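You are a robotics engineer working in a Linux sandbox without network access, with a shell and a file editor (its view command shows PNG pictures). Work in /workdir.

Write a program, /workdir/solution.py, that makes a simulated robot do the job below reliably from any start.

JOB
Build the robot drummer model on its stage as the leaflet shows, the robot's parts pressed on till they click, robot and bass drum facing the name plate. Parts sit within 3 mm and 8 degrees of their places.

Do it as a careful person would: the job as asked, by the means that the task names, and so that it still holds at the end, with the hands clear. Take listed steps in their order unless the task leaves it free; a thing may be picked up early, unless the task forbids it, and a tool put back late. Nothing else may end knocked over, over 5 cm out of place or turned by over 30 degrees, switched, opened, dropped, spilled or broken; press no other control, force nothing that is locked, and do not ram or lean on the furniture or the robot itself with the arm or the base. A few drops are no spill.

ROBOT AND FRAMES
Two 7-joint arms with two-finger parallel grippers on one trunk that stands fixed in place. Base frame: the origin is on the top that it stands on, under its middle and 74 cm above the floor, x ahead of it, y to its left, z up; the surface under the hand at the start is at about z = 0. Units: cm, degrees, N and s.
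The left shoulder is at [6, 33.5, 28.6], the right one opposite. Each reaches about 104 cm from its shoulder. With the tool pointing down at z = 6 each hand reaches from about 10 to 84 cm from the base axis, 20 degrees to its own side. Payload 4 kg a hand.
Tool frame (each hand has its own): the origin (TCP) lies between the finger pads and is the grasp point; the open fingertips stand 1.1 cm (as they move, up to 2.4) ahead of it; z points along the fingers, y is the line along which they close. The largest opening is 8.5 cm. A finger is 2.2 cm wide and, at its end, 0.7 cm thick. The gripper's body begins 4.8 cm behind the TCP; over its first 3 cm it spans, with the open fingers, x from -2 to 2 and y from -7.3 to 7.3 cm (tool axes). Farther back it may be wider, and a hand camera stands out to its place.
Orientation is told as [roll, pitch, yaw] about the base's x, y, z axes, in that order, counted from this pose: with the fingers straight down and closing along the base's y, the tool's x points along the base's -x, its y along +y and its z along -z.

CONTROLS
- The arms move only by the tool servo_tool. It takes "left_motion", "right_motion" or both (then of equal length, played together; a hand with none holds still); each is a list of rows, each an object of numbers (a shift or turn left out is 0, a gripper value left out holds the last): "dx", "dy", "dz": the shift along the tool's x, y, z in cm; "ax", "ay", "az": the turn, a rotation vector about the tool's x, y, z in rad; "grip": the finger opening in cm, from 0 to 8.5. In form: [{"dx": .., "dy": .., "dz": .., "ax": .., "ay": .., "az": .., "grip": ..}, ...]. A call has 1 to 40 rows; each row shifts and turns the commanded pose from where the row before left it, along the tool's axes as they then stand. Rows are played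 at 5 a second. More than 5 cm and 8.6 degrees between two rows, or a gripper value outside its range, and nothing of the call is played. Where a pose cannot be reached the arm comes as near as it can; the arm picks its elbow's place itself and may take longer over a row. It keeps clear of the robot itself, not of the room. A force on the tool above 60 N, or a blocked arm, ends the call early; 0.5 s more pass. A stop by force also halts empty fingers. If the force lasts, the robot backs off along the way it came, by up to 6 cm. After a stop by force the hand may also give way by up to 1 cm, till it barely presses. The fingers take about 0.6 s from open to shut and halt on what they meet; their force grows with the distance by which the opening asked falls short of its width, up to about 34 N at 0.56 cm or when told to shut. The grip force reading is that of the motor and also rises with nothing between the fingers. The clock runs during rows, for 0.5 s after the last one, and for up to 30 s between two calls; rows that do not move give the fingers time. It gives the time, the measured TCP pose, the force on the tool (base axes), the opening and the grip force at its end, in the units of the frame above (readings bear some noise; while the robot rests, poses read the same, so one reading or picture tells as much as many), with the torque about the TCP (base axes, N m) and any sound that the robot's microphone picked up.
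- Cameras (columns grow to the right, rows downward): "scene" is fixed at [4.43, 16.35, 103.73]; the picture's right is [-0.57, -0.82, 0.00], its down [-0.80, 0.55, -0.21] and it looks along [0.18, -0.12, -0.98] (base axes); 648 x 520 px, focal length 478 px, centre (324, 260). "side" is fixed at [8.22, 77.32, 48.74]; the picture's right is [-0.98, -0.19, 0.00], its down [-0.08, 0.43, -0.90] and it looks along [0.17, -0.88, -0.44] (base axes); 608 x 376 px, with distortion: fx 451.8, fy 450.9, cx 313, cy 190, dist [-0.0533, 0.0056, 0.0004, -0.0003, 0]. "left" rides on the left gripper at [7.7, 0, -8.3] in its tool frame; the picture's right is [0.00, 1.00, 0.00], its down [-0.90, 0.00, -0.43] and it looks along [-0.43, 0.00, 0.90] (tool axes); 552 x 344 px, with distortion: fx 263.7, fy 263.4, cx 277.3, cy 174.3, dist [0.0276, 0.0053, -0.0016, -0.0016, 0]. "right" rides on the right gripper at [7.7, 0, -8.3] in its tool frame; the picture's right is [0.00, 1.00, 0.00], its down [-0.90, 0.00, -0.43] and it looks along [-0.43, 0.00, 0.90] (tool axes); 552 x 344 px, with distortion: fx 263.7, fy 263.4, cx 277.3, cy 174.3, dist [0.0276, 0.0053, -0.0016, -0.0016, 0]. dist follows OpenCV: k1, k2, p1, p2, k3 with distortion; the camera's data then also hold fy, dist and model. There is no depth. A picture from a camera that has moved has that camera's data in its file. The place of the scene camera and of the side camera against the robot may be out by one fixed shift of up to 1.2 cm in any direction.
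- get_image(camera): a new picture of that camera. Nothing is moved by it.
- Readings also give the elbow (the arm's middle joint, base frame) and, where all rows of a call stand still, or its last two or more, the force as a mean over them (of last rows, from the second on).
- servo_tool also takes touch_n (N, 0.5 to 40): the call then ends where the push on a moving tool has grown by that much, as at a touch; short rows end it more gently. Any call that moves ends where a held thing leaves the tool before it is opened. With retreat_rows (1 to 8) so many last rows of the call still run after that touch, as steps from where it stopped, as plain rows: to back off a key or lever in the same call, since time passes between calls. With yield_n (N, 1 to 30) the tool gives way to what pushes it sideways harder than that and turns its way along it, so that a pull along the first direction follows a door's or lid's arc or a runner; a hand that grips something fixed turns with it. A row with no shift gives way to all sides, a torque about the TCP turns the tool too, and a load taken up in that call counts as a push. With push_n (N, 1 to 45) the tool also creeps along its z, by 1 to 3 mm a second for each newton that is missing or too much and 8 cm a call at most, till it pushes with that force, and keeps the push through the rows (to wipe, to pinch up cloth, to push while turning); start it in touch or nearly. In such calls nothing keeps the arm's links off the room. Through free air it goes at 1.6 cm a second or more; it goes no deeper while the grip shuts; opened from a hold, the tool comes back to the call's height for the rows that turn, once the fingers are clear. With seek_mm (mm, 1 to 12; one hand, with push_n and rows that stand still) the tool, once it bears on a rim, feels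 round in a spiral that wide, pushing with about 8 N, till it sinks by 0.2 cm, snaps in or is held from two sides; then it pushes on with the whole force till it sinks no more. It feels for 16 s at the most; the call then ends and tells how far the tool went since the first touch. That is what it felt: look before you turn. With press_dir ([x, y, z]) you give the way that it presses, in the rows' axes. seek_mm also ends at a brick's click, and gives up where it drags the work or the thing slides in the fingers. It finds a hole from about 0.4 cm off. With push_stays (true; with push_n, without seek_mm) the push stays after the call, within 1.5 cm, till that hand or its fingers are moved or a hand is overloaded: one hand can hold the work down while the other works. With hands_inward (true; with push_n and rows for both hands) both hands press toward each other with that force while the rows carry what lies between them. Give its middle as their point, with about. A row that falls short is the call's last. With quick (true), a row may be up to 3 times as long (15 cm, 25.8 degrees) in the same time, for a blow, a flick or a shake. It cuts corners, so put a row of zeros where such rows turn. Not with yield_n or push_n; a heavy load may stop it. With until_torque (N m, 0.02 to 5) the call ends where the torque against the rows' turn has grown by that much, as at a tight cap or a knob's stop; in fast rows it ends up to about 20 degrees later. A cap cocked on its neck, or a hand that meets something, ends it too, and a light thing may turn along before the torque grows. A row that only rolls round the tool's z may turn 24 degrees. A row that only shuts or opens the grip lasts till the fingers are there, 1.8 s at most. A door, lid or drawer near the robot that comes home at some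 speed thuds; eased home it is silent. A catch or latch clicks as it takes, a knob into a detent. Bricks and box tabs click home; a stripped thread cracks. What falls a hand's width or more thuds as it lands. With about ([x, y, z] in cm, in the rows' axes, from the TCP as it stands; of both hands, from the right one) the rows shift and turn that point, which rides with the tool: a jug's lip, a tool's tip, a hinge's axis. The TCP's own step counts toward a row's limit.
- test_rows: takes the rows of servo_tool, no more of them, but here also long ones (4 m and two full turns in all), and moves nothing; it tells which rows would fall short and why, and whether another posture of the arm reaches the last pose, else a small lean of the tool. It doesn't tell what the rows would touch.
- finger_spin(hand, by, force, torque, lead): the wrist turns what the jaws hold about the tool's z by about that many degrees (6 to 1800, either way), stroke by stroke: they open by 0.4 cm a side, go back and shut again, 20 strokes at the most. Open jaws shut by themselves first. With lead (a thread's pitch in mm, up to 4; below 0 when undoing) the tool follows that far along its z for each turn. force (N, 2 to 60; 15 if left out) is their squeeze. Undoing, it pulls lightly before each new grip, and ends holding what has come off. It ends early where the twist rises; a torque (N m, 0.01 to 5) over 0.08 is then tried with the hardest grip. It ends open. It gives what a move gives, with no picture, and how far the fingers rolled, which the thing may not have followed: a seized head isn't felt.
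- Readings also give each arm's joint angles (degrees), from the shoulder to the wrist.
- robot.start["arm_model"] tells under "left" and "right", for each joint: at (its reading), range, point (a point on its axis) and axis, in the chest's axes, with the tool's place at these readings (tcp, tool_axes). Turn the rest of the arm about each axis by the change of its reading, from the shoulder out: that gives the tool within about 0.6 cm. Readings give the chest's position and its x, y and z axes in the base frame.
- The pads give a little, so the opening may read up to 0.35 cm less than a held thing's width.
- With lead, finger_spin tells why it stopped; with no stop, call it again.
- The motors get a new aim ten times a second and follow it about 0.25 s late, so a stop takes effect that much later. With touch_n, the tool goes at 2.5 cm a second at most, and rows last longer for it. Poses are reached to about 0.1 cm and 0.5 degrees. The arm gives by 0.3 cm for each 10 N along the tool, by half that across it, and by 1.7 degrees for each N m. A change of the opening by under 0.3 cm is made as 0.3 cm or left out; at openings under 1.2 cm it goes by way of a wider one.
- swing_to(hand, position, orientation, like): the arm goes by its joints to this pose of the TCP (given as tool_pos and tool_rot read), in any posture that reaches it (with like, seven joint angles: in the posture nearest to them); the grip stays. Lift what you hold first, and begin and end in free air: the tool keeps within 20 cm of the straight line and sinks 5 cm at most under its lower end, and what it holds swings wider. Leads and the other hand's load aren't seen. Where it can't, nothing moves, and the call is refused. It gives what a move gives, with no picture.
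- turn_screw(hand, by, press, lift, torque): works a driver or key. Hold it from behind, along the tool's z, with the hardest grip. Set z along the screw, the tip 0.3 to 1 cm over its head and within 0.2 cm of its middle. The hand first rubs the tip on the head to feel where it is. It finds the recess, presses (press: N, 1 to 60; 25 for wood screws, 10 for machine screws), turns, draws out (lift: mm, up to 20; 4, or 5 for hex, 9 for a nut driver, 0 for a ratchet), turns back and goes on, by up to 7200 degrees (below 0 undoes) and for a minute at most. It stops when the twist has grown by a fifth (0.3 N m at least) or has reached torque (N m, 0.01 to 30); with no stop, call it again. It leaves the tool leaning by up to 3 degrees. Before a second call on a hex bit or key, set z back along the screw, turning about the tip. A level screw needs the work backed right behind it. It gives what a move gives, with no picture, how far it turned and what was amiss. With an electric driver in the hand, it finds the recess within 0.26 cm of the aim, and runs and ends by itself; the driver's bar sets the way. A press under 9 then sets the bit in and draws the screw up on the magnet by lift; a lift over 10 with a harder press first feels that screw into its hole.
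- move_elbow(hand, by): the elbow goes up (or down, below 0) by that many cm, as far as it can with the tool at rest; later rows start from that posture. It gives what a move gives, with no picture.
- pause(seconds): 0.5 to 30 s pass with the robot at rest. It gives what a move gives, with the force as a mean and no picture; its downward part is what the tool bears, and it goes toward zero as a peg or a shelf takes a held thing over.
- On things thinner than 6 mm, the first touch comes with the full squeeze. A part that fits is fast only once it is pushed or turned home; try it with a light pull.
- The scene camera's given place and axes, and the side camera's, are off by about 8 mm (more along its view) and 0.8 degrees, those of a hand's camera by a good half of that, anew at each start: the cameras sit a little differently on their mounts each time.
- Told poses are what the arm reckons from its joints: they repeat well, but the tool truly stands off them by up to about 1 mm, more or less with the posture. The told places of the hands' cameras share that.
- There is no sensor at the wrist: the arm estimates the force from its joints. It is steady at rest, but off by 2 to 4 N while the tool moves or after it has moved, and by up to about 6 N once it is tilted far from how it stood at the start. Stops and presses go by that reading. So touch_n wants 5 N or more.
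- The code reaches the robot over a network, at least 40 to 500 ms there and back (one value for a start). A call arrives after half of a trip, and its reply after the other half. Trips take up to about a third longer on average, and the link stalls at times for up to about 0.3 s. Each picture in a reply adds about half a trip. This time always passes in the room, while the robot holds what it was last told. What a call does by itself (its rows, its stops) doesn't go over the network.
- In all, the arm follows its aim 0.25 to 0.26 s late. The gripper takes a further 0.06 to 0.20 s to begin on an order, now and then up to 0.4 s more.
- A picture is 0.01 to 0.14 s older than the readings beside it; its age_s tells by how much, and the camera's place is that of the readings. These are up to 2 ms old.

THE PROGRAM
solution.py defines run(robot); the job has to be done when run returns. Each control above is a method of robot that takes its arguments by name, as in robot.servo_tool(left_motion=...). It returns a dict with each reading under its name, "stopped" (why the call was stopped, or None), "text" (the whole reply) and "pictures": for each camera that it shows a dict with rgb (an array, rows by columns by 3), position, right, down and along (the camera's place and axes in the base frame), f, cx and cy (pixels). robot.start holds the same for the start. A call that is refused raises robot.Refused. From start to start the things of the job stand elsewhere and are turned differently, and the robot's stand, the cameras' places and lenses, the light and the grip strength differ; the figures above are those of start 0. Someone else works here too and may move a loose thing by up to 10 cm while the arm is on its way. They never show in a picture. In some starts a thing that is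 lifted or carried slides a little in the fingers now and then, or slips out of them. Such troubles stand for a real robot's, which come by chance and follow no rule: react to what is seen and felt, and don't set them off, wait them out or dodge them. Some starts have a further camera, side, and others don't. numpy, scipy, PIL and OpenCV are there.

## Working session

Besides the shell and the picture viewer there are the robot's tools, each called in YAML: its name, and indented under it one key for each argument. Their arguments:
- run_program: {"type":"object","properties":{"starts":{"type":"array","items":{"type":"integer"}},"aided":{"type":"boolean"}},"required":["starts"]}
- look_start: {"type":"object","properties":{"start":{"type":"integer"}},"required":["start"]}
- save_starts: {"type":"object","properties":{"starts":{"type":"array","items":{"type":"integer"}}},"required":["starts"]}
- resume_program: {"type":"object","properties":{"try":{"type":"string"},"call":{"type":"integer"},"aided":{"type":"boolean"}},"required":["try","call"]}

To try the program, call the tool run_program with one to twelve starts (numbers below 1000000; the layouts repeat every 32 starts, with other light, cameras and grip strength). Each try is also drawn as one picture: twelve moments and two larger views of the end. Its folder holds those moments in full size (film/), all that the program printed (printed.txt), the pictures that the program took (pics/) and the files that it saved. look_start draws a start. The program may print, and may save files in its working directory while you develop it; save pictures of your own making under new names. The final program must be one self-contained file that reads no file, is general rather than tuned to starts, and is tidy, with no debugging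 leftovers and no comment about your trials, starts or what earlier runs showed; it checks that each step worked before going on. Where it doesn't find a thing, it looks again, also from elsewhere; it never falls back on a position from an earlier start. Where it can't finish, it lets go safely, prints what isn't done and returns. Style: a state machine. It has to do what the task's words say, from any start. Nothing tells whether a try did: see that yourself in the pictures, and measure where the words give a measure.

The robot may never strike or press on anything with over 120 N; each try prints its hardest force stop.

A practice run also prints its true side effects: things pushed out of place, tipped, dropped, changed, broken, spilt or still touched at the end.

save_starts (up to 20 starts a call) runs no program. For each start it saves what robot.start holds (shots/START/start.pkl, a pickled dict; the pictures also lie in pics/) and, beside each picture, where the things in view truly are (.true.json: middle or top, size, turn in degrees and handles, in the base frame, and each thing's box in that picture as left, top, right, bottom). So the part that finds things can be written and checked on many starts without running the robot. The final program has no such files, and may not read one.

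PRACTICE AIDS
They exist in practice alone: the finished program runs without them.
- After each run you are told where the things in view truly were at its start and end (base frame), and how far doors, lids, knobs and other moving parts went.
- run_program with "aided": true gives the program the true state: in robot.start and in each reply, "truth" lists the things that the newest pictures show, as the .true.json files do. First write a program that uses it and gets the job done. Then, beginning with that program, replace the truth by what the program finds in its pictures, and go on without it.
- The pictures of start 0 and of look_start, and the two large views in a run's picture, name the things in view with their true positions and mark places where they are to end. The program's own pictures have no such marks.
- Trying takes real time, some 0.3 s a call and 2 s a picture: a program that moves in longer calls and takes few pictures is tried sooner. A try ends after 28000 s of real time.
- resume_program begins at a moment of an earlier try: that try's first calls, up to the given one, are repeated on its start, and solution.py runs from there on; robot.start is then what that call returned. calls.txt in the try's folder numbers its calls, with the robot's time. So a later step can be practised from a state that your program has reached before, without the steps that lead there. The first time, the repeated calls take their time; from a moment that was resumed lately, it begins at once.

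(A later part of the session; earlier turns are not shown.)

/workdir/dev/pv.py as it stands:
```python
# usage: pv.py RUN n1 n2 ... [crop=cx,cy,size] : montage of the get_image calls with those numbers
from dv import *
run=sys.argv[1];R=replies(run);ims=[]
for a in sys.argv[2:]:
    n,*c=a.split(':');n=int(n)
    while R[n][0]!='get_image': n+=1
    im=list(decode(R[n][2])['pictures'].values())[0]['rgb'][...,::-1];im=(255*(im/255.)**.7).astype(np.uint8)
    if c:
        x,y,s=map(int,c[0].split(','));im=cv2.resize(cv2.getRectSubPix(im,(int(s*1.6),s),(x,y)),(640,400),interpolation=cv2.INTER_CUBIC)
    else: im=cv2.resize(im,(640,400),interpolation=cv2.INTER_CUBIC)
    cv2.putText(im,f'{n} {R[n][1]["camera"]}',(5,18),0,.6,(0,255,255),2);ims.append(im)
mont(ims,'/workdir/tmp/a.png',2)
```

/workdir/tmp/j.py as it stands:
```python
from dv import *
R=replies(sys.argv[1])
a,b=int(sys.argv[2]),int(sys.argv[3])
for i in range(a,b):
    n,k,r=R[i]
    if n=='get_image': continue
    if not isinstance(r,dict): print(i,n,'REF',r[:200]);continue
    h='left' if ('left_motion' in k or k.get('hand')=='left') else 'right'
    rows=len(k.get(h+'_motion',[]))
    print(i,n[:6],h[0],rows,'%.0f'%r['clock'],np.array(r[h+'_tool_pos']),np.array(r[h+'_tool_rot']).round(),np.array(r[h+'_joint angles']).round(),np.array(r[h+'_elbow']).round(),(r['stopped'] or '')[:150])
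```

```bash
cd /workdir; cat dev/src/40_motion.py; cat dev/src/21_parts.py | sed -n 1,91p
```

```text
# ----------------------------------------------------------------------------------------------- arms

TOOL_DOWN = np.diag([-1.0, 1.0, -1.0])
JOINT_SIGNS = {'left': (-1, 1, 1, 1, 1, 1, 1), 'right': (1, 1, -1, 1, -1, 1, -1)}
JOINT_AXES = np.array([Z, Y, Z, Y, Z, Y, Z])
JOINT_LOW = np.array([-120, -45, -90, 25, -150, 14, -164])
JOINT_HIGH = np.array([120, 110, 90, 141, 150, 111, 164])
LINK_RADIUS = 4.8
WIDE, NARROW = 1.7, 0.85  # the room that paths leave: as a rule, and where they are taken slowly
BACK = shift(z=-5.5)  # from where the fingers close to where they wait
LIFT = shift(z=3.5)


def cheapest(costs, count):
    """The indices of the lowest few costs that are finite."""
    order = np.argsort(costs)[:count]
    return order[np.isfinite(costs[order])]


def directions(bearings):
    """Unit vectors for rows that begin with an azimuth and an elevation."""
    return (turn(Z, bearings[:, 0]) @ turn(Y, -bearings[:, 1]))[:, :3, 0]


def leading(flags):
    """How many of the flags are set before the first that is not."""
    return np.logical_and.accumulate(flags).sum()


def glide(start, end, step=3.5, sweep=0.14):
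    """Poses along the straight line to the end, at most so many cm and radians apart."""
    motion = to_motion(inverse(start) @ end)
    rows = int(max(length(motion[:3]) / step, length(motion[3:]) / sweep)) + 1
    return start @ from_motion(np.arange(1, rows + 1)[:, None] / rows * motion)


class Hand:
    """One arm: its geometry, its readings and its moves."""

    def __init__(self, cell, name):
        self.cell, self.name = cell, name
        model = cell.robot.start['arm_model'][name]
        points = np.array([*model['point'], model['tcp']]) + cell.robot.start['chest position']
        self.shoulder = np.array([*points[0, :2], points[1, 2]])
        self.upper_arm, self.forearm, self.wrist = length(points[[3, 5, 7]] - points[[1, 3, 5]])
        self.side = np.sign(self.shoulder[1])
        self.aim = self.tool
        self.camera = inverse(self.tool) @ camera_pose(cell.robot.start['pictures'][name])
        self.mount = EYE
        self.tint = np.zeros(2)
        self.load = None
        self.first_hold = EYE

    def read(self, key):
        return np.array(self.cell.reading[f'{self.name}_{key}'], float)

    @property
    def tool(self):
        return pose(self.read('tool_pos'), Rotation.from_euler('xyz', self.read('tool_rot'), True).as_matrix() @ TOOL_DOWN)

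    @property
    def width(self):
        return float(self.read('width'))

    @property
    def joints(self):
        return self.read('joint angles') * JOINT_SIGNS[self.name]

    @property
    def hold(self):
        """The pose of the load in the tool's frame."""
        return inverse(self.tool) @ self.load.pose

    @property
    def other(self):
        return next(hand for hand in self.cell.hands if hand is not self)

    @property
    def arm(self):
        """The shape of the arm as it stands."""
        joints = (self.shoulder, self.read('elbow'), *carry(self.tool, -np.outer((self.wrist, 15), Z)))
        return Shape(*(rod(GREY, a, b, LINK_RADIUS) for a, b in zip(joints, joints[1:])))

    def posture(self, tools):
        """Joint angles with the elbow up, and the elbow's place, for a stack of tool poses."""
        reach = tools[:, :3, 3] - self.wrist * tools[:, :3, 2] - self.shoulder
        span = length(reach)
        a, b = self.upper_arm, self.forearm
        heading = np.arctan2(reach[:, 1], reach[:, 0])
        lift = np.arccos(reach[:, 2] / span) - np.arccos(np.clip((a * a + span ** 2 - b * b) / (2 * a * span), -1, 1))
        bend = np.arccos(np.clip((span ** 2 - a * a - b * b) / (2 * a * b), -1, 1))
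        plane = spin(heading[:, None] * Z)
        m = np.swapaxes(plane @ spin((lift + bend)[:, None] * Y), 1, 2) @ tools[:, :3, :3] * (-1, -1, 1)
        joints = np.c_[heading, lift, 0 * lift, bend, np.arctan2(m[:, 1, 2], m[:, 0, 2]),
                       np.arccos(np.clip(m[:, 2, 2], -1, 1)), np.arctan2(m[:, 2, 1], -m[:, 2, 0])]
        return np.degrees(joints), self.shoulder + a * (plane @ spin(lift[:, None] * Y))[:, :, 2]

    def chain(self, joints):
        """The frames that follow each of the seven joints at these angles, and then the tool's."""
        frames = [pose(self.shoulder)]
        for axis, angles, reach in zip(JOINT_AXES, joints.T, (0, 0, self.upper_arm, 0, self.forearm, 0, self.wrist)):
            frames.append(frames[-1] @ turn(axis, angles) @ shift(z=reach))
        return np.array([*frames[1:], frames[-1] @ turn(Z, 180)])

    def rows(self, start, end, pace):
        """Joint angles, one row apart at this share of the full pace, from one posture to another."""
        tools = self.chain(np.linspace(start, end, 9))[-1]
        steps = to_motion(inverse(tools[:-1]) @ tools[1:])
        count = int(8 * max(length(steps[:, :3]).max() / 3.4, length(steps[:, 3:]).max() / 0.135) / pace) + 1
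        return np.linspace(start, end, count + 1)[1:]

    def forecast(self, path):
        """The joint angles that the arm really takes along a path, which it follows with the least turning."""
        joints, course = self.joints, []
        for goal in np.repeat(path, 2, 0):
            frames = self.chain(joints)
            tool, lines = frames[7], np.einsum('ijk,ik->ij', frames[:7, :3, :3], JOINT_AXES)
            levers = np.c_[np.cross(lines, tool[:3, 3] - frames[:7, :3, 3]) @ tool[:3, :3], lines @ tool[:3, :3]]
            joints = joints + np.degrees(to_motion(inverse(tool) @ goal) @ np.linalg.pinv(levers))
            course.append(joints)
        return np.array(course[1::2])

    def leeway(self, tools):
        """Degrees that are left to the nearest joint limit; below zero where a pose is out of reach."""
        joints = self.posture(tools)[0]
        return np.minimum(joints - JOINT_LOW, JOINT_HIGH - joints).min(1)

    def effort(self, tools):
        """Roughly how many seconds it takes to get to each pose."""
        joints = self.posture(np.concatenate([self.aim[None], tools]))[0]
        return np.abs(joints[1:] - joints[0]).max(1) / 40 + length(tools[:, :3, 3] - self.aim[:3, 3]) / 20

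    def links(self, tools, sag=0):
        """Centres of the balls that stand for the arm's links, with the elbow this far off its planned place."""
        elbows = self.posture(tools)[1] + sag
        wrists, flanges = (tools[:, :3, 3] - back * tools[:, :3, 2] for back in (self.wrist, 18))
        lines = (((self.shoulder + elbows) / 2, elbows, 5), (elbows, wrists, 7), (wrists, flanges, 3))
        return np.concatenate([np.linspace(a, b, count, axis=1) for a, b, count in lines], 1)

    def take(self, part):
        self.load = part
        self.first_hold = self.hold

    def model(self, frame):
        """The load as it is to be fitted from this pose on: it can slide and swing between the pads, but not across them."""
        guess = Guess(self.tool, (0.4, 0.1, 0.4), (1.2, 8, 1.2), start=frame @ inverse(self.first_hold))
        return self.load.shape, guess, self.first_hold

    def picture(self):
        data = self.cell.robot.get_image(camera=self.name)['pictures'][self.name]
        return Picture(self, data, [*((gripper(hand.width), hand.tool) for hand in self.cell.hands), (self.other.arm, EYE)])

    def servo(self, path, grip=None, still=0, **options):
        """Plays the poses as rows and keeps track of the commanded pose. Returns why it stopped, if it did."""
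        path = np.array([self.aim, *path])
        motions = to_motion(inverse(path[:-1]) @ path[1:]).tolist() if len(path) > 1 else []
        rows = [dict(zip(('dx', 'dy', 'dz', 'ax', 'ay', 'az'), motion)) for motion in motions]
        rows += [{} for _ in range(still)]
        if grip is not None:
            rows[0]['grip'] = float(np.clip(grip, 0, OPEN))
        stopped = self.cell.call('servo_tool', **{f'{self.name}_motion': rows}, **options)
        astray = to_motion(inverse(path[-1]) @ self.tool)
        lost_track = stopped or 'push_n' in options or length(astray[:3]) > 0.17 or length(astray[3:]) > 0.015
        self.aim = self.tool if lost_track else path[-1]
        return stopped

    def grip(self, width):
        self.servo([], grip=width, still=1)

    def slide(self, end, step=1.5, **options):
        """A short, straight and slow move."""
        return self.servo(glide(self.aim, end, step, 0.07), **options)

    def push(self, force):
        """Presses straight down with this force for a second."""
        self.servo([], still=5, push_n=force, press_dir=(-self.tool[2, :3]).tolist())

    def raise_elbow(self):
        """Brings the elbow most of the way back up."""
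        elbow, planned = self.read('elbow'), self.posture(self.aim[None])[1][0]
        if length(elbow - planned) > 6.5:
            self.cell.call('move_elbow', hand=self.name, by=float(planned[2] - elbow[2]) + 1)
            self.aim = self.tool

    def reset_posture(self):
        """Swings the arm into the very posture that the plans count on."""
        like = self.posture(self.aim[None])[0][0] * JOINT_SIGNS[self.name]
        orientation = Rotation.from_matrix(self.aim[:3, :3] @ TOOL_DOWN).as_euler('xyz', True)
        with contextlib.suppress(self.cell.robot.Refused):
            self.cell.call('swing_to', hand=self.name, position=self.aim[:3, 3].tolist(),
                           orientation=orientation.tolist(), like=like.tolist())
        self.aim = self.tool

    def mend_posture(self):
        """Resets the posture where the hand has room to sway meanwhile, and elsewhere raises the elbow."""
        sway = self.chain(np.linspace(self.joints, self.posture(self.aim[None])[0][0], 9))[-1]
        if self.cell.room(self, sway, self.width).min() > NARROW:
            self.reset_posture()
        self.raise_elbow()

    def steady_rows(self, path):
        """How many rows can be played before the arm strays far from its planned postures, or toward something."""
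        courses = np.array([self.forecast(path), self.posture(path)[0]])
        elbows, wrists = self.chain(courses.reshape(-1, 7))[[3, 5], :, :3, 3]
        forearms = np.linspace(elbows, wrists, 5)[:3].reshape(3, 2, -1, 3)
        solids = [*self.cell.solids(), (self.other.arm, EYE)]
        real, planned = np.min([shape.distance(carry(inverse(frame), forearms)) for shape, frame in solids], (0, 1))
        in_range = (np.abs(courses[0] - courses[1]) < 40) & (np.abs(courses[0]) < 171)
        return leading(in_range.all(1) & (length(forearms[0, 0] - forearms[0, 1]) < 13) & (real > np.minimum(planned - 1, 11.5)))

    def travel(self, path, grip=None):
        """Follows a planned path in legs, and mends the posture between them."""
        shortfalls = 0
        while len(path):
            if self.steady_rows(path[:3]) < len(path[:3]):
                self.mend_posture()
            path = np.concatenate([glide(self.aim, path[0]), path[1:]])
            leg, path = np.split(path, [max(self.steady_rows(path[:36]), 2)])
            stopped = self.servo(leg, grip=grip, still=0 if len(path) else 2)
            if stopped and any(word in stopped for word in ('force', 'blocked', 'left the')):
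                raise Setback(f'the {self.name} arm was stopped: {stopped}')
            astray = length(to_motion(inverse(self.aim) @ leg) * (1, 1, 1, 20, 20, 20))
            if astray[-1] > 1.5:
                shortfalls += 1
                if shortfalls > 2:
                    raise Setback(f'the {self.name} arm fell short of its path')
                self.mend_posture()
                path = np.concatenate([leg[min(astray.argmin() + 1, len(leg) - 1):], path])


class Cell:
    """The robot, what is known of the things around it, and paths that keep clear of them."""

    def __init__(self, robot):
        self.robot, self.reading = robot, robot.start
        self.hands = [Hand(self, 'left'), Hand(self, 'right')]
        self.things = []
        self.sounds = ''
        self.random = np.random.default_rng(0)

    @property
    def free_hands(self):
        return [hand for hand in self.hands if not hand.load]

    def call(self, control, **arguments):
        holds = {hand: hand.hold for hand in self.hands if hand.load}
        self.reading = getattr(self.robot, control)(**arguments)
        self.sounds += str(self.reading.get('heard') or '')
        for hand, hold in holds.items():
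            hand.load.pose = hand.tool @ hold
        return self.reading['stopped']

    def pictures(self, hand):
        """A picture from each hand, this one's last."""
        return [hand.other.picture(), hand.picture()]

    def solids(self, skip=()):
        return [(thing.shape, thing.pose) for thing in self.things if thing.pose is not None and thing not in skip]

    def clearance(self, hand, tools, width, load=None, skip=()):
        """The least room between a hand with its arm and the things, at each tool pose. load is a shape and its hold."""
        room = np.full(len(tools), -np.inf)
        alive = np.flatnonzero(hand.leeway(tools) > -4)
        room[alive] = np.inf
        for thing in self.things:
            alive = alive[room[alive] > -0.5]
            if thing.pose is None or thing in skip or not len(alive):
                continue
            gaps = [gap_between(gripper(width), tools[alive], thing.shape, thing.pose)]
            if load:
                gaps.append(gap_between(load[0], tools[alive] @ load[1], thing.shape, thing.pose))
            room[alive] = np.minimum(room[alive], np.min(gaps, 0) - thing.berth)
        alive = alive[room[alive] > -0.5]
        if len(alive):
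            links = hand.links(tools[alive])
            for thing in self.things:
                if thing.pose is not None and thing not in skip:
                    gaps = thing.shape.distance(carry(inverse(thing.pose), links)).min(1) - LINK_RADIUS - thing.berth
                    room[alive] = np.minimum(room[alive], gaps)
        return room

    @staticmethod
    def elbow_room(hand, tools, width, other_tool):
        """The least room between the two arms at each tool pose of one of them."""
        other = hand.other
        stays = length(other_tool[:3, 3] - other.aim[:3, 3]) < 10
        other_links = other.links(other_tool[None], stays * (other.read('elbow') - other.posture(other.aim[None])[1]))[0]
        links, mine, theirs = hand.links(tools), gripper(width), gripper(other.width)
        return np.min([length(links[:, :, None] - other_links).min((1, 2)) - 2 * LINK_RADIUS - 2,
                       mine.distance(carry(inverse(tools), other_links)).min(1) - LINK_RADIUS - 1,
                       theirs.distance(carry(inverse(other_tool), links)).min(1) - LINK_RADIUS - 1,
                       theirs.gap(mine, inverse(other_tool) @ tools)], 0)

    def room(self, hand, tools, width, mind_other=True):
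        """The least room around a hand, its arm and its load at each tool pose."""
        gaps = self.clearance(hand, tools, width, hand.load and (hand.load.shape, hand.hold), [hand.load])
        return np.minimum(gaps, self.elbow_room(hand, tools, width, hand.other.aim)) if mind_other else gaps

    def path(self, hand, end, width, mind_other=True):
        """Poses that lead the hand to the end without touching anything, or None."""
        def clear_rows(start, stop, margin):
            rows = hand.rows(start, stop, margin / WIDE)
            tools = hand.chain(rows)[-1]
            offsets = to_motion((inverse(ends)[:, None] @ tools).reshape(-1, 4, 4)).reshape(2, -1, 6)
            away = np.maximum(length(offsets * (1, 1, 1, 15, 15, 15)) - 4, 0)
            wanted = np.minimum((rooms[:, None] + 0.1 * away).min(0), margin) - 0.15
            count = leading((self.room(hand, tools, width, mind_other) > wanted) & (tools[:, 2, 3] > ends[:, 2, 3].min() - 3))
            return rows[:count], count == len(rows)

        ends = np.array([hand.aim, end])
        rooms = self.room(hand, ends, width, mind_other)
        if rooms[1] < 0:
            return None
        route = self.plain_route(hand, ends, clear_rows)
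        route = self.winding_route(hand, ends, clear_rows) if route is None else route
        return None if route is None else np.concatenate([hand.chain(route)[-1, :-1], ends[1:]])

    @staticmethod
    def plain_route(hand, ends, clear_rows):
        """Joint angles that go up, across and down again, or None."""
        is_near = length(ends[1, :3, 3] - ends[0, :3, 3]) < 10
        for height in (0, 8, 12, 16, 20, 24)[0 if is_near else 1 if hand.load else 3:]:
            raised = pose(np.maximum(height - ends[:, 2:3, 3], 0) * Z) @ ends
            stops, legs = hand.posture(np.array([ends[0], *raised, ends[1]]))[0], []
            for start, stop in zip(stops, stops[1:]):
                rows, is_through = clear_rows(start, stop, WIDE)
                if not is_through:
                    break
                legs += [rows] if np.abs(stop - start).max() > 0.01 else []
            else:
                return np.concatenate(legs or [stops[-1:]])
        return None

    def winding_route(self, hand, ends, clear_rows):
        """Joint angles that are found by growing routes from both ends in random steps till two meet, or None."""
        trees = [[joints[None]] for joints in hand.posture(ends)[0]]
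        for attempt in range(240):
            mine, theirs = trees[attempt % 2], trees[1 - attempt % 2]
            route = mine[self.random.integers(len(mine))]
            tool = hand.chain(route[-1])[-1]
            tool = pose(self.random.normal((0, 0, 3), 7)) @ tool @ pose(rotation=spin(self.random.normal(0, 0.25, 3)))
            rows, _ = clear_rows(route[-1], np.clip(hand.posture(tool[None])[0][0], JOINT_LOW, JOINT_HIGH), NARROW)
            if len(rows) > 2:
                route = np.concatenate([route, rows])
                other = min(theirs, key=lambda branch: length((branch[-1] - route[-1]) * (3, 3, 0, 3, 2, 2, 1)))
                rows, is_through = clear_rows(route[-1], other[-1], NARROW)
                if is_through:
                    return self.shortened(np.concatenate([route, rows, other[-2::-1]])[::1 - attempt % 2 * 2], clear_rows)
                mine += [route, np.concatenate([route, rows[:-2]])]
        return None

    def shortened(self, route, clear_rows):
        for _ in range(20):
            first, last = np.sort(self.random.integers(len(route), size=2))
            rows, is_through = clear_rows(route[first], route[last], WIDE)
            if is_through and len(rows) < last - first:
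                route = np.concatenate([route[:first + 1], rows, route[last + 1:]])
        return route

    def park(self, hand, cost):
        """Takes a hand to the parking place that is nearest and has the least cost. Returns whether it could."""
        places = np.array(list(itertools.product((24, 32, 40), hand.side * np.array([14, 26, 38, 50, 62]), [24])))
        parks = (pose(places, TOOL_DOWN)[:, None] @ turn(Z, np.array([10, 90, 170, 260]))).reshape(-1, 4, 4)
        parks = parks[(self.clearance(hand, parks, OPEN) > 2) & (hand.leeway(parks) > 3)]
        for index in np.argsort(hand.effort(parks) + [cost(park) for park in parks])[:6]:
            path = self.path(hand, parks[index], hand.width)
            if path is not None:
                hand.travel(path)
                return True
        return False

    def make_way(self, hand, tools):
        """Gets the other hand clear of this hand at all these tool poses. Returns whether it could."""
        if self.elbow_room(hand, tools, OPEN, hand.other.aim).min() < WIDE:
            self.park(hand.other, lambda park: -5 * min(self.elbow_room(hand, tools[::-2], OPEN, park).min(), 5))
        return self.elbow_room(hand, tools, OPEN, hand.other.aim).min() >= WIDE

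    def try_to_go(self, hand, end, width=None):
        """Takes a hand through free air, getting the other out of the way if it has to. Returns whether there was a way."""
        widest = hand.width if width is None else max(width, hand.width)
        path = self.path(hand, end, widest, mind_other=bool(hand.other.load))
        if path is not None and not hand.other.load and not self.make_way(hand, path):
            path = self.path(hand, end, widest)
        if path is not None:
            hand.travel(path, width)
        return path is not None

    def withdraw(self, hand):
        """Backs a hand away from whatever it is close to."""
        hand.aim = hand.tool
        if self.room(hand, hand.aim[None], hand.width)[0] < 1.5:
            ways = np.array([hand.aim @ shift(z=-5), shift(z=4) @ hand.aim][::-1 if hand.load else 1])
            hand.slide(ways[int(np.diff(self.room(hand, ways, hand.width))[0] > 2)], step=1)

    def aim_camera(self, hands, target, bearings, costs):
        """Has a hand's camera see the target from a cheap bearing: azimuth, elevation, distance. Returns the hand."""
        lines = directions(bearings)
        rolls, glances = np.array(list(itertools.product(range(0, 360, 45), (0, -22, 22)))).T
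        cameras = pose(target + bearings[:, 2:] * lines, axes(-lines, np.cross(lines, Z)))
        cameras = (cameras[:, None] @ turn(Z, rolls) @ turn(Y, glances)).reshape(-1, 4, 4)
        costs, choices = np.add.outer(costs, np.abs(glances) / 20).ravel(), []
        for hand in hands:
            tools = cameras @ inverse(hand.camera)
            cost = costs + 0.5 * hand.effort(tools) + (angle(tools[:, :3, 2], -Z) / 50) ** 2
            order = cheapest(np.where(hand.leeway(tools) > 6, cost, np.inf), 4000)
            if hand.other.load:
                lowered = inverse(LIFT) @ hand.other.aim
                for stand in (hand.other.aim, lowered, lowered @ BACK):
                    order = order[self.elbow_room(hand, tools[order], OPEN, stand) > 2.5]
            order = order[:600][self.clearance(hand, tools[order[:600]], OPEN) > 1.5]
            choices += [(cost[index], hand, tools[index]) for index in order[:48:8]]
        for _, hand, tool in sorted(choices, key=lambda choice: choice[0]):
            if self.try_to_go(hand, tool, OPEN):
                return hand
        return None

    def look(self, hands, target, azimuth, elevation=45, distance=18, skip=()):
        """A picture of the target, from as near to the given bearing as one of the hands can get, or None."""
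        changes = np.array(list(itertools.product((0, -20, 20, -45, 45), (0, 12, 25, 40), (0, 4, 9))))
        changes = changes[changes[:, 1] + elevation < 90]
        bearings = changes + (azimuth, elevation, distance)
        hidden = blocked(target, target + bearings[:, 2:] * directions(bearings), self.solids(skip))
        hand = self.aim_camera(hands, target, bearings, np.abs(changes) @ (0.06, 0.1, 0.3) + 4 * hidden)
        return hand and hand.picture()
def drum(radius, bottom, top, *foot):
    return Shape(disc(RED, radius - 0.09, (bottom + 0.24, top - 0.2)),
                 disc(STEEL, radius, (bottom, bottom + 0.24)),
                 disc(STEEL, radius, (top - 0.2, top)),
                 disc(RED, radius - 0.12, (bottom - 0.002, bottom)),
                 disc(SHINE, radius, (top, top + 0.002)),
                 disc(CREAM, radius - 0.11, (top + 0.002, top + 0.004)), *foot)


def pedestal(radius):
    return disc(STEEL, radius, (0, 1.1)), disc(SHINE, radius, (1.1, 1.102))


def cymbal(radius):
    return Shape(disc(YELLOW, radius, (0.08, 0.35), 1.04),
                 disc(YELLOW, 1.04, (0.35, 0.8), 0.65),
                 disc(YELLOW, 0.65, (0.8, 1.6)))


def hoop(colour, radius, y):
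    return rod(colour, (0, y[0], 3.9), (0, y[1], 3.9), radius)


def square_peg(x, y, z):
    return block(STEEL, (x - 0.25, x + 0.25), (y - 0.25, y + 0.25), (z, z + PEG))


def round_peg(x, y, z):
    return disc(STEEL, 0.24, (z, z + PEG), at=(x, y))


# A part's origin is the mouth of its socket, its z is up and its front faces -y.
PEG = 0.9
LEGS = Shape(block(BLUE, (-1.8, 1.8), (-1.2, 1.2), (3.4, 4.6), 0.22),
             square_peg(0, 0, 4.6),
             block(DARK, (-1.2, 1.2), (-1.2, 1.2), (0, 1.2), 0.15),
             disc(DARK, 1.7, (2.8, 3.45)),
             disc(STEEL, 0.4, (1.2, 2.8)),
             *mirrored(block(BLUE, (0.55, 1.75), (-3.6, -1.2), (3.4, 4.5), 0.27),
                       block(STEEL, (0.65, 1.55), (-3.57, -2.6), (0.7, 3.5), 0.2),
                       block(YELLOW, (0.45, 1.85), (-4.6, -2.4), (0, 0.8), 0.24)))
TORSO = Shape(block(BLUE, (-2, 2), (-1.4, 1.4), (0, 4), 0.32),
              block(PANEL, (-1.3, 1.3), (-1.43, -1.4), (1.2, 3.1)),
              disc(DARK, 0.8, (4, 4.4)),
              square_peg(0, 0, 4.4),
              *mirrored(block(DARK, (2, 3.9), (-0.7, 0.7), (2, 2.4), 0.08), square_peg(3.2, 0, 2.4)))
ARM = Shape(block(BLUE, (-0.75, 0.75), (-0.75, 0.75), (0, 1.55), 0.26),
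            block(STEEL, (-0.45, 0.45), (-2.2, -0.75), (0, 1.05), 0.2),
            block(BLUE, (-0.6, 0.6), (-3.4, -2.2), (0, 1.25), 0.28),
            block(YELLOW, (-0.5, 0.5), (-4.28, -3.4), (0, 1.18), 0.27),
            rod(BROWN, (0, -3.85, 0.85), (0, -5.8, 2.8), 0.15))
HEAD = Shape(block(BLUE, (-1.4, 1.4), (-1.3, 1.3), (0, 2.45), 0.31),
             block(PANEL, (-1.1, 1.1), (-1.33, -1.3), (0.4, 1.9)),
             *mirrored(rod(DARK, (1.4, 0, 1.2), (1.88, 0, 1.2), 0.79),
                       rod(YELLOW, (0.55, -1.33, 1.35), (0.55, -1.36, 1.35), 0.3),
                       rod(DARK, (1.76, 0, 1.7), (1.55, 0, 2.46), 0.15),
                       rod(DARK, (1.55, 0, 2.46), (0.87, 0, 2.8), 0.15),
                       rod(DARK, (0.87, 0, 2.8), (0, 0, 2.89), 0.15)))
SNARE = drum(2.2, 3.6, 4.88, *pedestal(1.5), disc(STEEL, 0.24, (1.1, 3.6)))
FLOOR_TOM = drum(2.3, 1.2, 5.2, disc(STEEL, 1.5, (0, 1.2)))
LARGE_TOM = drum(2, 1.1, 3.5, disc(STEEL, 1, (0, 1.1)))
SMALL_TOM = drum(1.5, 1.1, 2.7, disc(STEEL, 1, (0, 1.1)))
BASS = Shape(block(DARK, (-2, 2), (-1.8, 1.8), (0, 1.1), 0.17),
             hoop(RED, 2.7, (-1.73, 1.73)), hoop(RED, 2.68, (2, 2.002)),
             hoop(STEEL, 2.78, (-2, -1.73)), hoop(STEEL, 2.78, (1.73, 2)),
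             hoop(CREAM, 2.68, (-2.002, -2)), hoop(DARK, 1.17, (-2.004, -2.002)), hoop(YELLOW, 0.39, (-2.006, -2.004)),
             disc(STEEL, 0.25, (6.6, 7.4)),
             block(STEEL, (-3.2, 3.2), (-0.55, 0.55), (7.4, 7.8)),
             *mirrored(round_peg(2.6, 0, 7.8)))
STAND = Shape(*pedestal(1.39), disc(STEEL, 0.24, (1.1, 10.75)), disc(DARK, 0.58, (4.5, 6.5)), disc(DARK, 0.7, (9.4, 9.9)))
STAGE_MARKS = Shape(block(YELLOW, (-3.55, 3.55), (-9.51, -9.5), (0.25, 1.25)),
                    square_peg(0, 5.8, 1.6), square_peg(0, -5.2, 1.6),
                    *mirrored(round_peg(6.6, 2.8, 1.6), round_peg(9.8, -5.2, 1.6)))
STAGE_SLAB = Shape(block(DARK, (-12.5, 12.5), (-9.5, 9.5), (0, 1.6), 0.45))
STAGE_FLOOR = Shape(*STAGE_SLAB.pieces,
                    block(BROWN, (-11.8, 11.8), (-8.8, 8.8), (1.6, 1.602)),
                    *mirrored(block(CREAM, (10.89, 11.11), (-8.11, 8.11), (1.602, 1.604))),
                    *mirrored(block(CREAM, (-11.11, 11.11), (7.89, 8.11), (1.602, 1.604)), flip=(1, -1, 1)))
STAGE = Shape(*STAGE_FLOOR.pieces, *STAGE_MARKS.pieces)
BOARD_TOP = 0.9
BOARD = Shape(block(GREEN, (-15.5, 15.5), (-39, 39), (0, BOARD_TOP)), block(GREY, (-60, 60), (-90, 90), (-4, 0)))
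# Counted from the leaflet's foot and the board's middle line: the wall, what stands at the table's ends, the rack above.
FURNITURE = Shape(block(GREY, (20, 26), (-90, 90), (0, 90)),
                  block(CREAM, (-33, 0), (47.6, 80), (0, 9.2)), block(CREAM, (-34.5, 19), (-85, -47.6), (0, 4)))
RACK = Shape(Piece(BROWN, block(BROWN, (-14.7, 20), (-55, 55), (66.8, 100), 0.1).points))
LEAFLET_PLANE = turn(Y, -62.5)
LEAFLET, LEAFLET_FACE = (Shape(block(CREAM, (0, 29.7), (-21, 21), (-depth, 0), place=LEAFLET_PLANE)) for depth in (4, 0.05))
TRUNK = Shape(disc(GREY, 4.8, (0, 9)), block(DARK, (-10, 6.5), (-3, 3), (9, 13.5)), rod(DARK, (0, 0, 10), (-6, 0, 90), 3),
              *mirrored(disc(GREY, 4.8, (0, 33), at=(6, 33.3)), flip=(1, -1, 1)))
```

```bash
cd /workdir; cp tmp/a.png tmp/a16.png; dev/py tmp/j.py 026_start14 366 424 | cut -c1-190; dev/py dev/pv.py 026_start14 369 378 379 396 400 409 413 423; cp tmp/a.png tmp/a14.png
```

```text
366 servo_ l 1 812 [32.31  7.35  9.09] [ -0. -15. 111.] [ 35.  37. -20. 105.  19.  56.   3.] [27. 19. 62.] 
367 servo_ l 5 814 [32.77  6.05 14.18] [ -0. -15. 111.] [ 35.  33. -22. 100.  17.  65.   5.] [25. 20. 64.] 
370 servo_ l 24 822 [31.85 49.98 24.07] [ -0.   0. -90.] [-12.   5.  24. 115.  -2.  61. -54.] [10. 34. 70.] 
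371 servo_ r 30 830 [ 46.69 -13.31  14.16] [  18.   -8. -138.] [ 29.  35. -14.  95.  30.  62. -15.] [ 27. -22.  63.] 
372 swing_ r 0 832 [ 46.81 -13.32  14.19] [  18.   -9. -138.] [38. 34. -0. 95. 22. 60. -7.] [ 25. -19.  63.] 
373 servo_ r 15 836 [ 46.33 -17.9   13.31] [   0.  -15. -123.] [20. 37. -9. 92. 14. 66. 22.] [ 30. -25.  62.] 
375 servo_ r 3 838 [ 46.38 -17.9   13.34] [   0.  -15. -123.] [20. 37. -9. 91. 14. 66. 22.] [ 30. -25.  62.] stopped in row 1 (right hand): the force on the tool changed by as much as was as
376 servo_ r 18 839 [ 46.4  -17.87  13.34] [   0.  -15. -123.] [20. 37. -9. 91. 14. 66. 22.] [ 30. -25.  62.] stopped in row 3 (right hand): the force on the tool changed by as much as was a
377 servo_ r 6 842 [ 46.99 -16.81  18.18] [   0.  -15. -123.] [21. 34. -9. 86. 13. 74. 22.] [ 28. -25.  64.] 
380 servo_ r 11 846 [ 43.87 -16.64  13.52] [  0. -22. -64.] [ 27.  31. -18. 107.  38.  56.  48.] [ 26. -24.  65.] 
382 servo_ r 36 855 [ 40.94 -21.39  18.7 ] [ 18. -21.  42.] [ 12.  17.  20. 120. -43.  54. -98.] [ 18. -31.  69.] 
383 servo_ r 11 858 [ 43.4  -23.68  12.79] [ 32. -11.  -4.] [   5.   26.   23.  129.  -68.   48. -108.] [ 25. -32.  66.] 
385 servo_ r 36 869 [ 44.38 -19.78  15.5 ] [ -2.   4. -93.] [  3.  26. -18. 106.   5.  50.  65.] [ 24. -33.  67.] 
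386 servo_ r 7 871 [ 45.62 -19.43  13.94] [ -0.  -0. -64.] [  3.  29. -23. 105.  15.  49.  84.] [ 26. -33.  65.] 
388 servo_ r 2 874 [ 45.54 -19.51  10.95] [ -0.  -0. -64.] [  4.  32. -22. 108.  17.  44.  82.] [ 28. -32.  65.] 
389 servo_ r 8 877 [ 45.57 -19.47   8.43] [ -0.  -0. -64.] [  5.  34. -20. 109.  18.  40.  80.] [ 30. -32.  63.] 
390 servo_ r 1 878 [ 45.58 -19.47   8.45] [ -0.   0. -64.] [  4.  34. -21. 109.  18.  40.  81.] [ 30. -32.  63.] 
391 servo_ r 5 880 [ 45.53 -19.46  12.02] [ -0.   0. -64.] [  3.  31. -23. 107.  16.  46.  83.] [ 27. -33.  65.] 
393 servo_ r 7 883 [ 32.54 -12.15  13.68] [ -1.   0. -64.] [ 17.  21. -26. 120.  13.  43.  65.] [ 20. -29.  68.] 
394 servo_ l 36 893 [51.45 24.09 16.29] [  16.  -29. -175.] [ -2.  48.  -2.  70. -17.  90.  -5.] [37. 35. 57.] 
395 servo_ l 32 900 [ 46.37 -10.35  11.02] [ 22. -13. 114.] [ 36.  68. -16.  33.  -1. 100.  18.] [38. 10. 44.] 
398 servo_ r 2 903 [ 32.35 -12.25  11.8 ] [  0.   0. -64.] [ 18.  23. -25. 122.  15.  38.  63.] [ 21. -29.  68.] 
399 servo_ r 4 905 [ 32.39 -12.25  11.2 ] [ -0.   0. -64.] [ 19.  24. -24. 122.  16.  37.  62.] [ 22. -28.  67.] 
402 servo_ r 2 908 [ 32.45 -12.33  11.15] [  0.   0. -64.] [ 19.  24. -24. 123.  16.  36.  62.] [ 22. -28.  67.] 
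403 servo_ r 14 912 [ 32.41 -12.3    9.98] [  0.   0. -64.] [ 21.  25. -22. 124.  16.  34.  62.] [ 23. -27.  67.] stopped in row 13 (right hand): the force on the tool changed by as much as 
404 servo_ r 5 914 [ 32.44 -12.27   9.97] [  0.   0. -64.] [ 21.  25. -22. 123.  16.  34.  62.] [ 23. -27.  67.] 
407 servo_ r 1 917 [ 32.43 -12.27   9.97] [  0.   0. -64.] [ 21.  25. -22. 124.  16.  34.  62.] [ 23. -27.  67.] 
408 servo_ r 5 919 [ 32.41 -12.25  15.26] [  0.   0. -64.] [ 17.  18. -26. 120.  11.  44.  67.] [ 19. -30.  69.] 
411 servo_ l 5 923 [45.45 -4.6  16.58] [ 25.   9. 107.] [ 18.  49. -26.  68.  -6.  74.  40.] [36. 24. 56.] 
412 move_e l 0 925 [45.53 -4.55 16.59] [ 25.   9. 107.] [ 22.  48. -16.  68. -13.  75.  45.] [35. 22. 57.] 
413 servo_ l 22 930 [24.2  20.02  9.03] [ -0. -30. 155.] [ 34.  33.   4. 119.  -6.  58.  -1.] [25. 20. 64.] 
415 servo_ l 3 933 [22.84 20.59  6.33] [ -0. -30. 155.] [ 34.  36.   4. 123.  -6.  51.  -0.] [27. 19. 62.] 
416 servo_ l 8 936 [21.71 21.15  4.21] [ -0. -30. 155.] [ 34.  39.   3. 125.  -7.  46.   0.] [28. 19. 61.] 
417 servo_ l 1 937 [21.75 21.13  4.25] [ -0. -30. 155.] [ 34.  39.   3. 125.  -7.  46.   0.] [28. 19. 61.] 
418 servo_ l 5 939 [21.75 21.15  7.67] [ -0. -30. 155.] [ 34.  34.   4. 125.  -6.  52.  -1.] [25. 20. 64.] 
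420 servo_ l 36 948 [36.93  9.81 21.96] [  10.  -25. -168.] [ 27.  26.  11.  97. -26.  77. -20.] [23. 25. 66.] 
421 servo_ l 5 950 [33.45  7.93 19.1 ] [   2.  -28. -166.] [ 34.  30.  11.  97. -24.  78. -27.] [24. 22. 65.] 
422 servo_ r 13 954 [26.13  7.51 20.92] [ -0. -32.   0.] [ 61.  27. -33. 106.  53.  65.  59.] [ 16. -17.  66.] 
```

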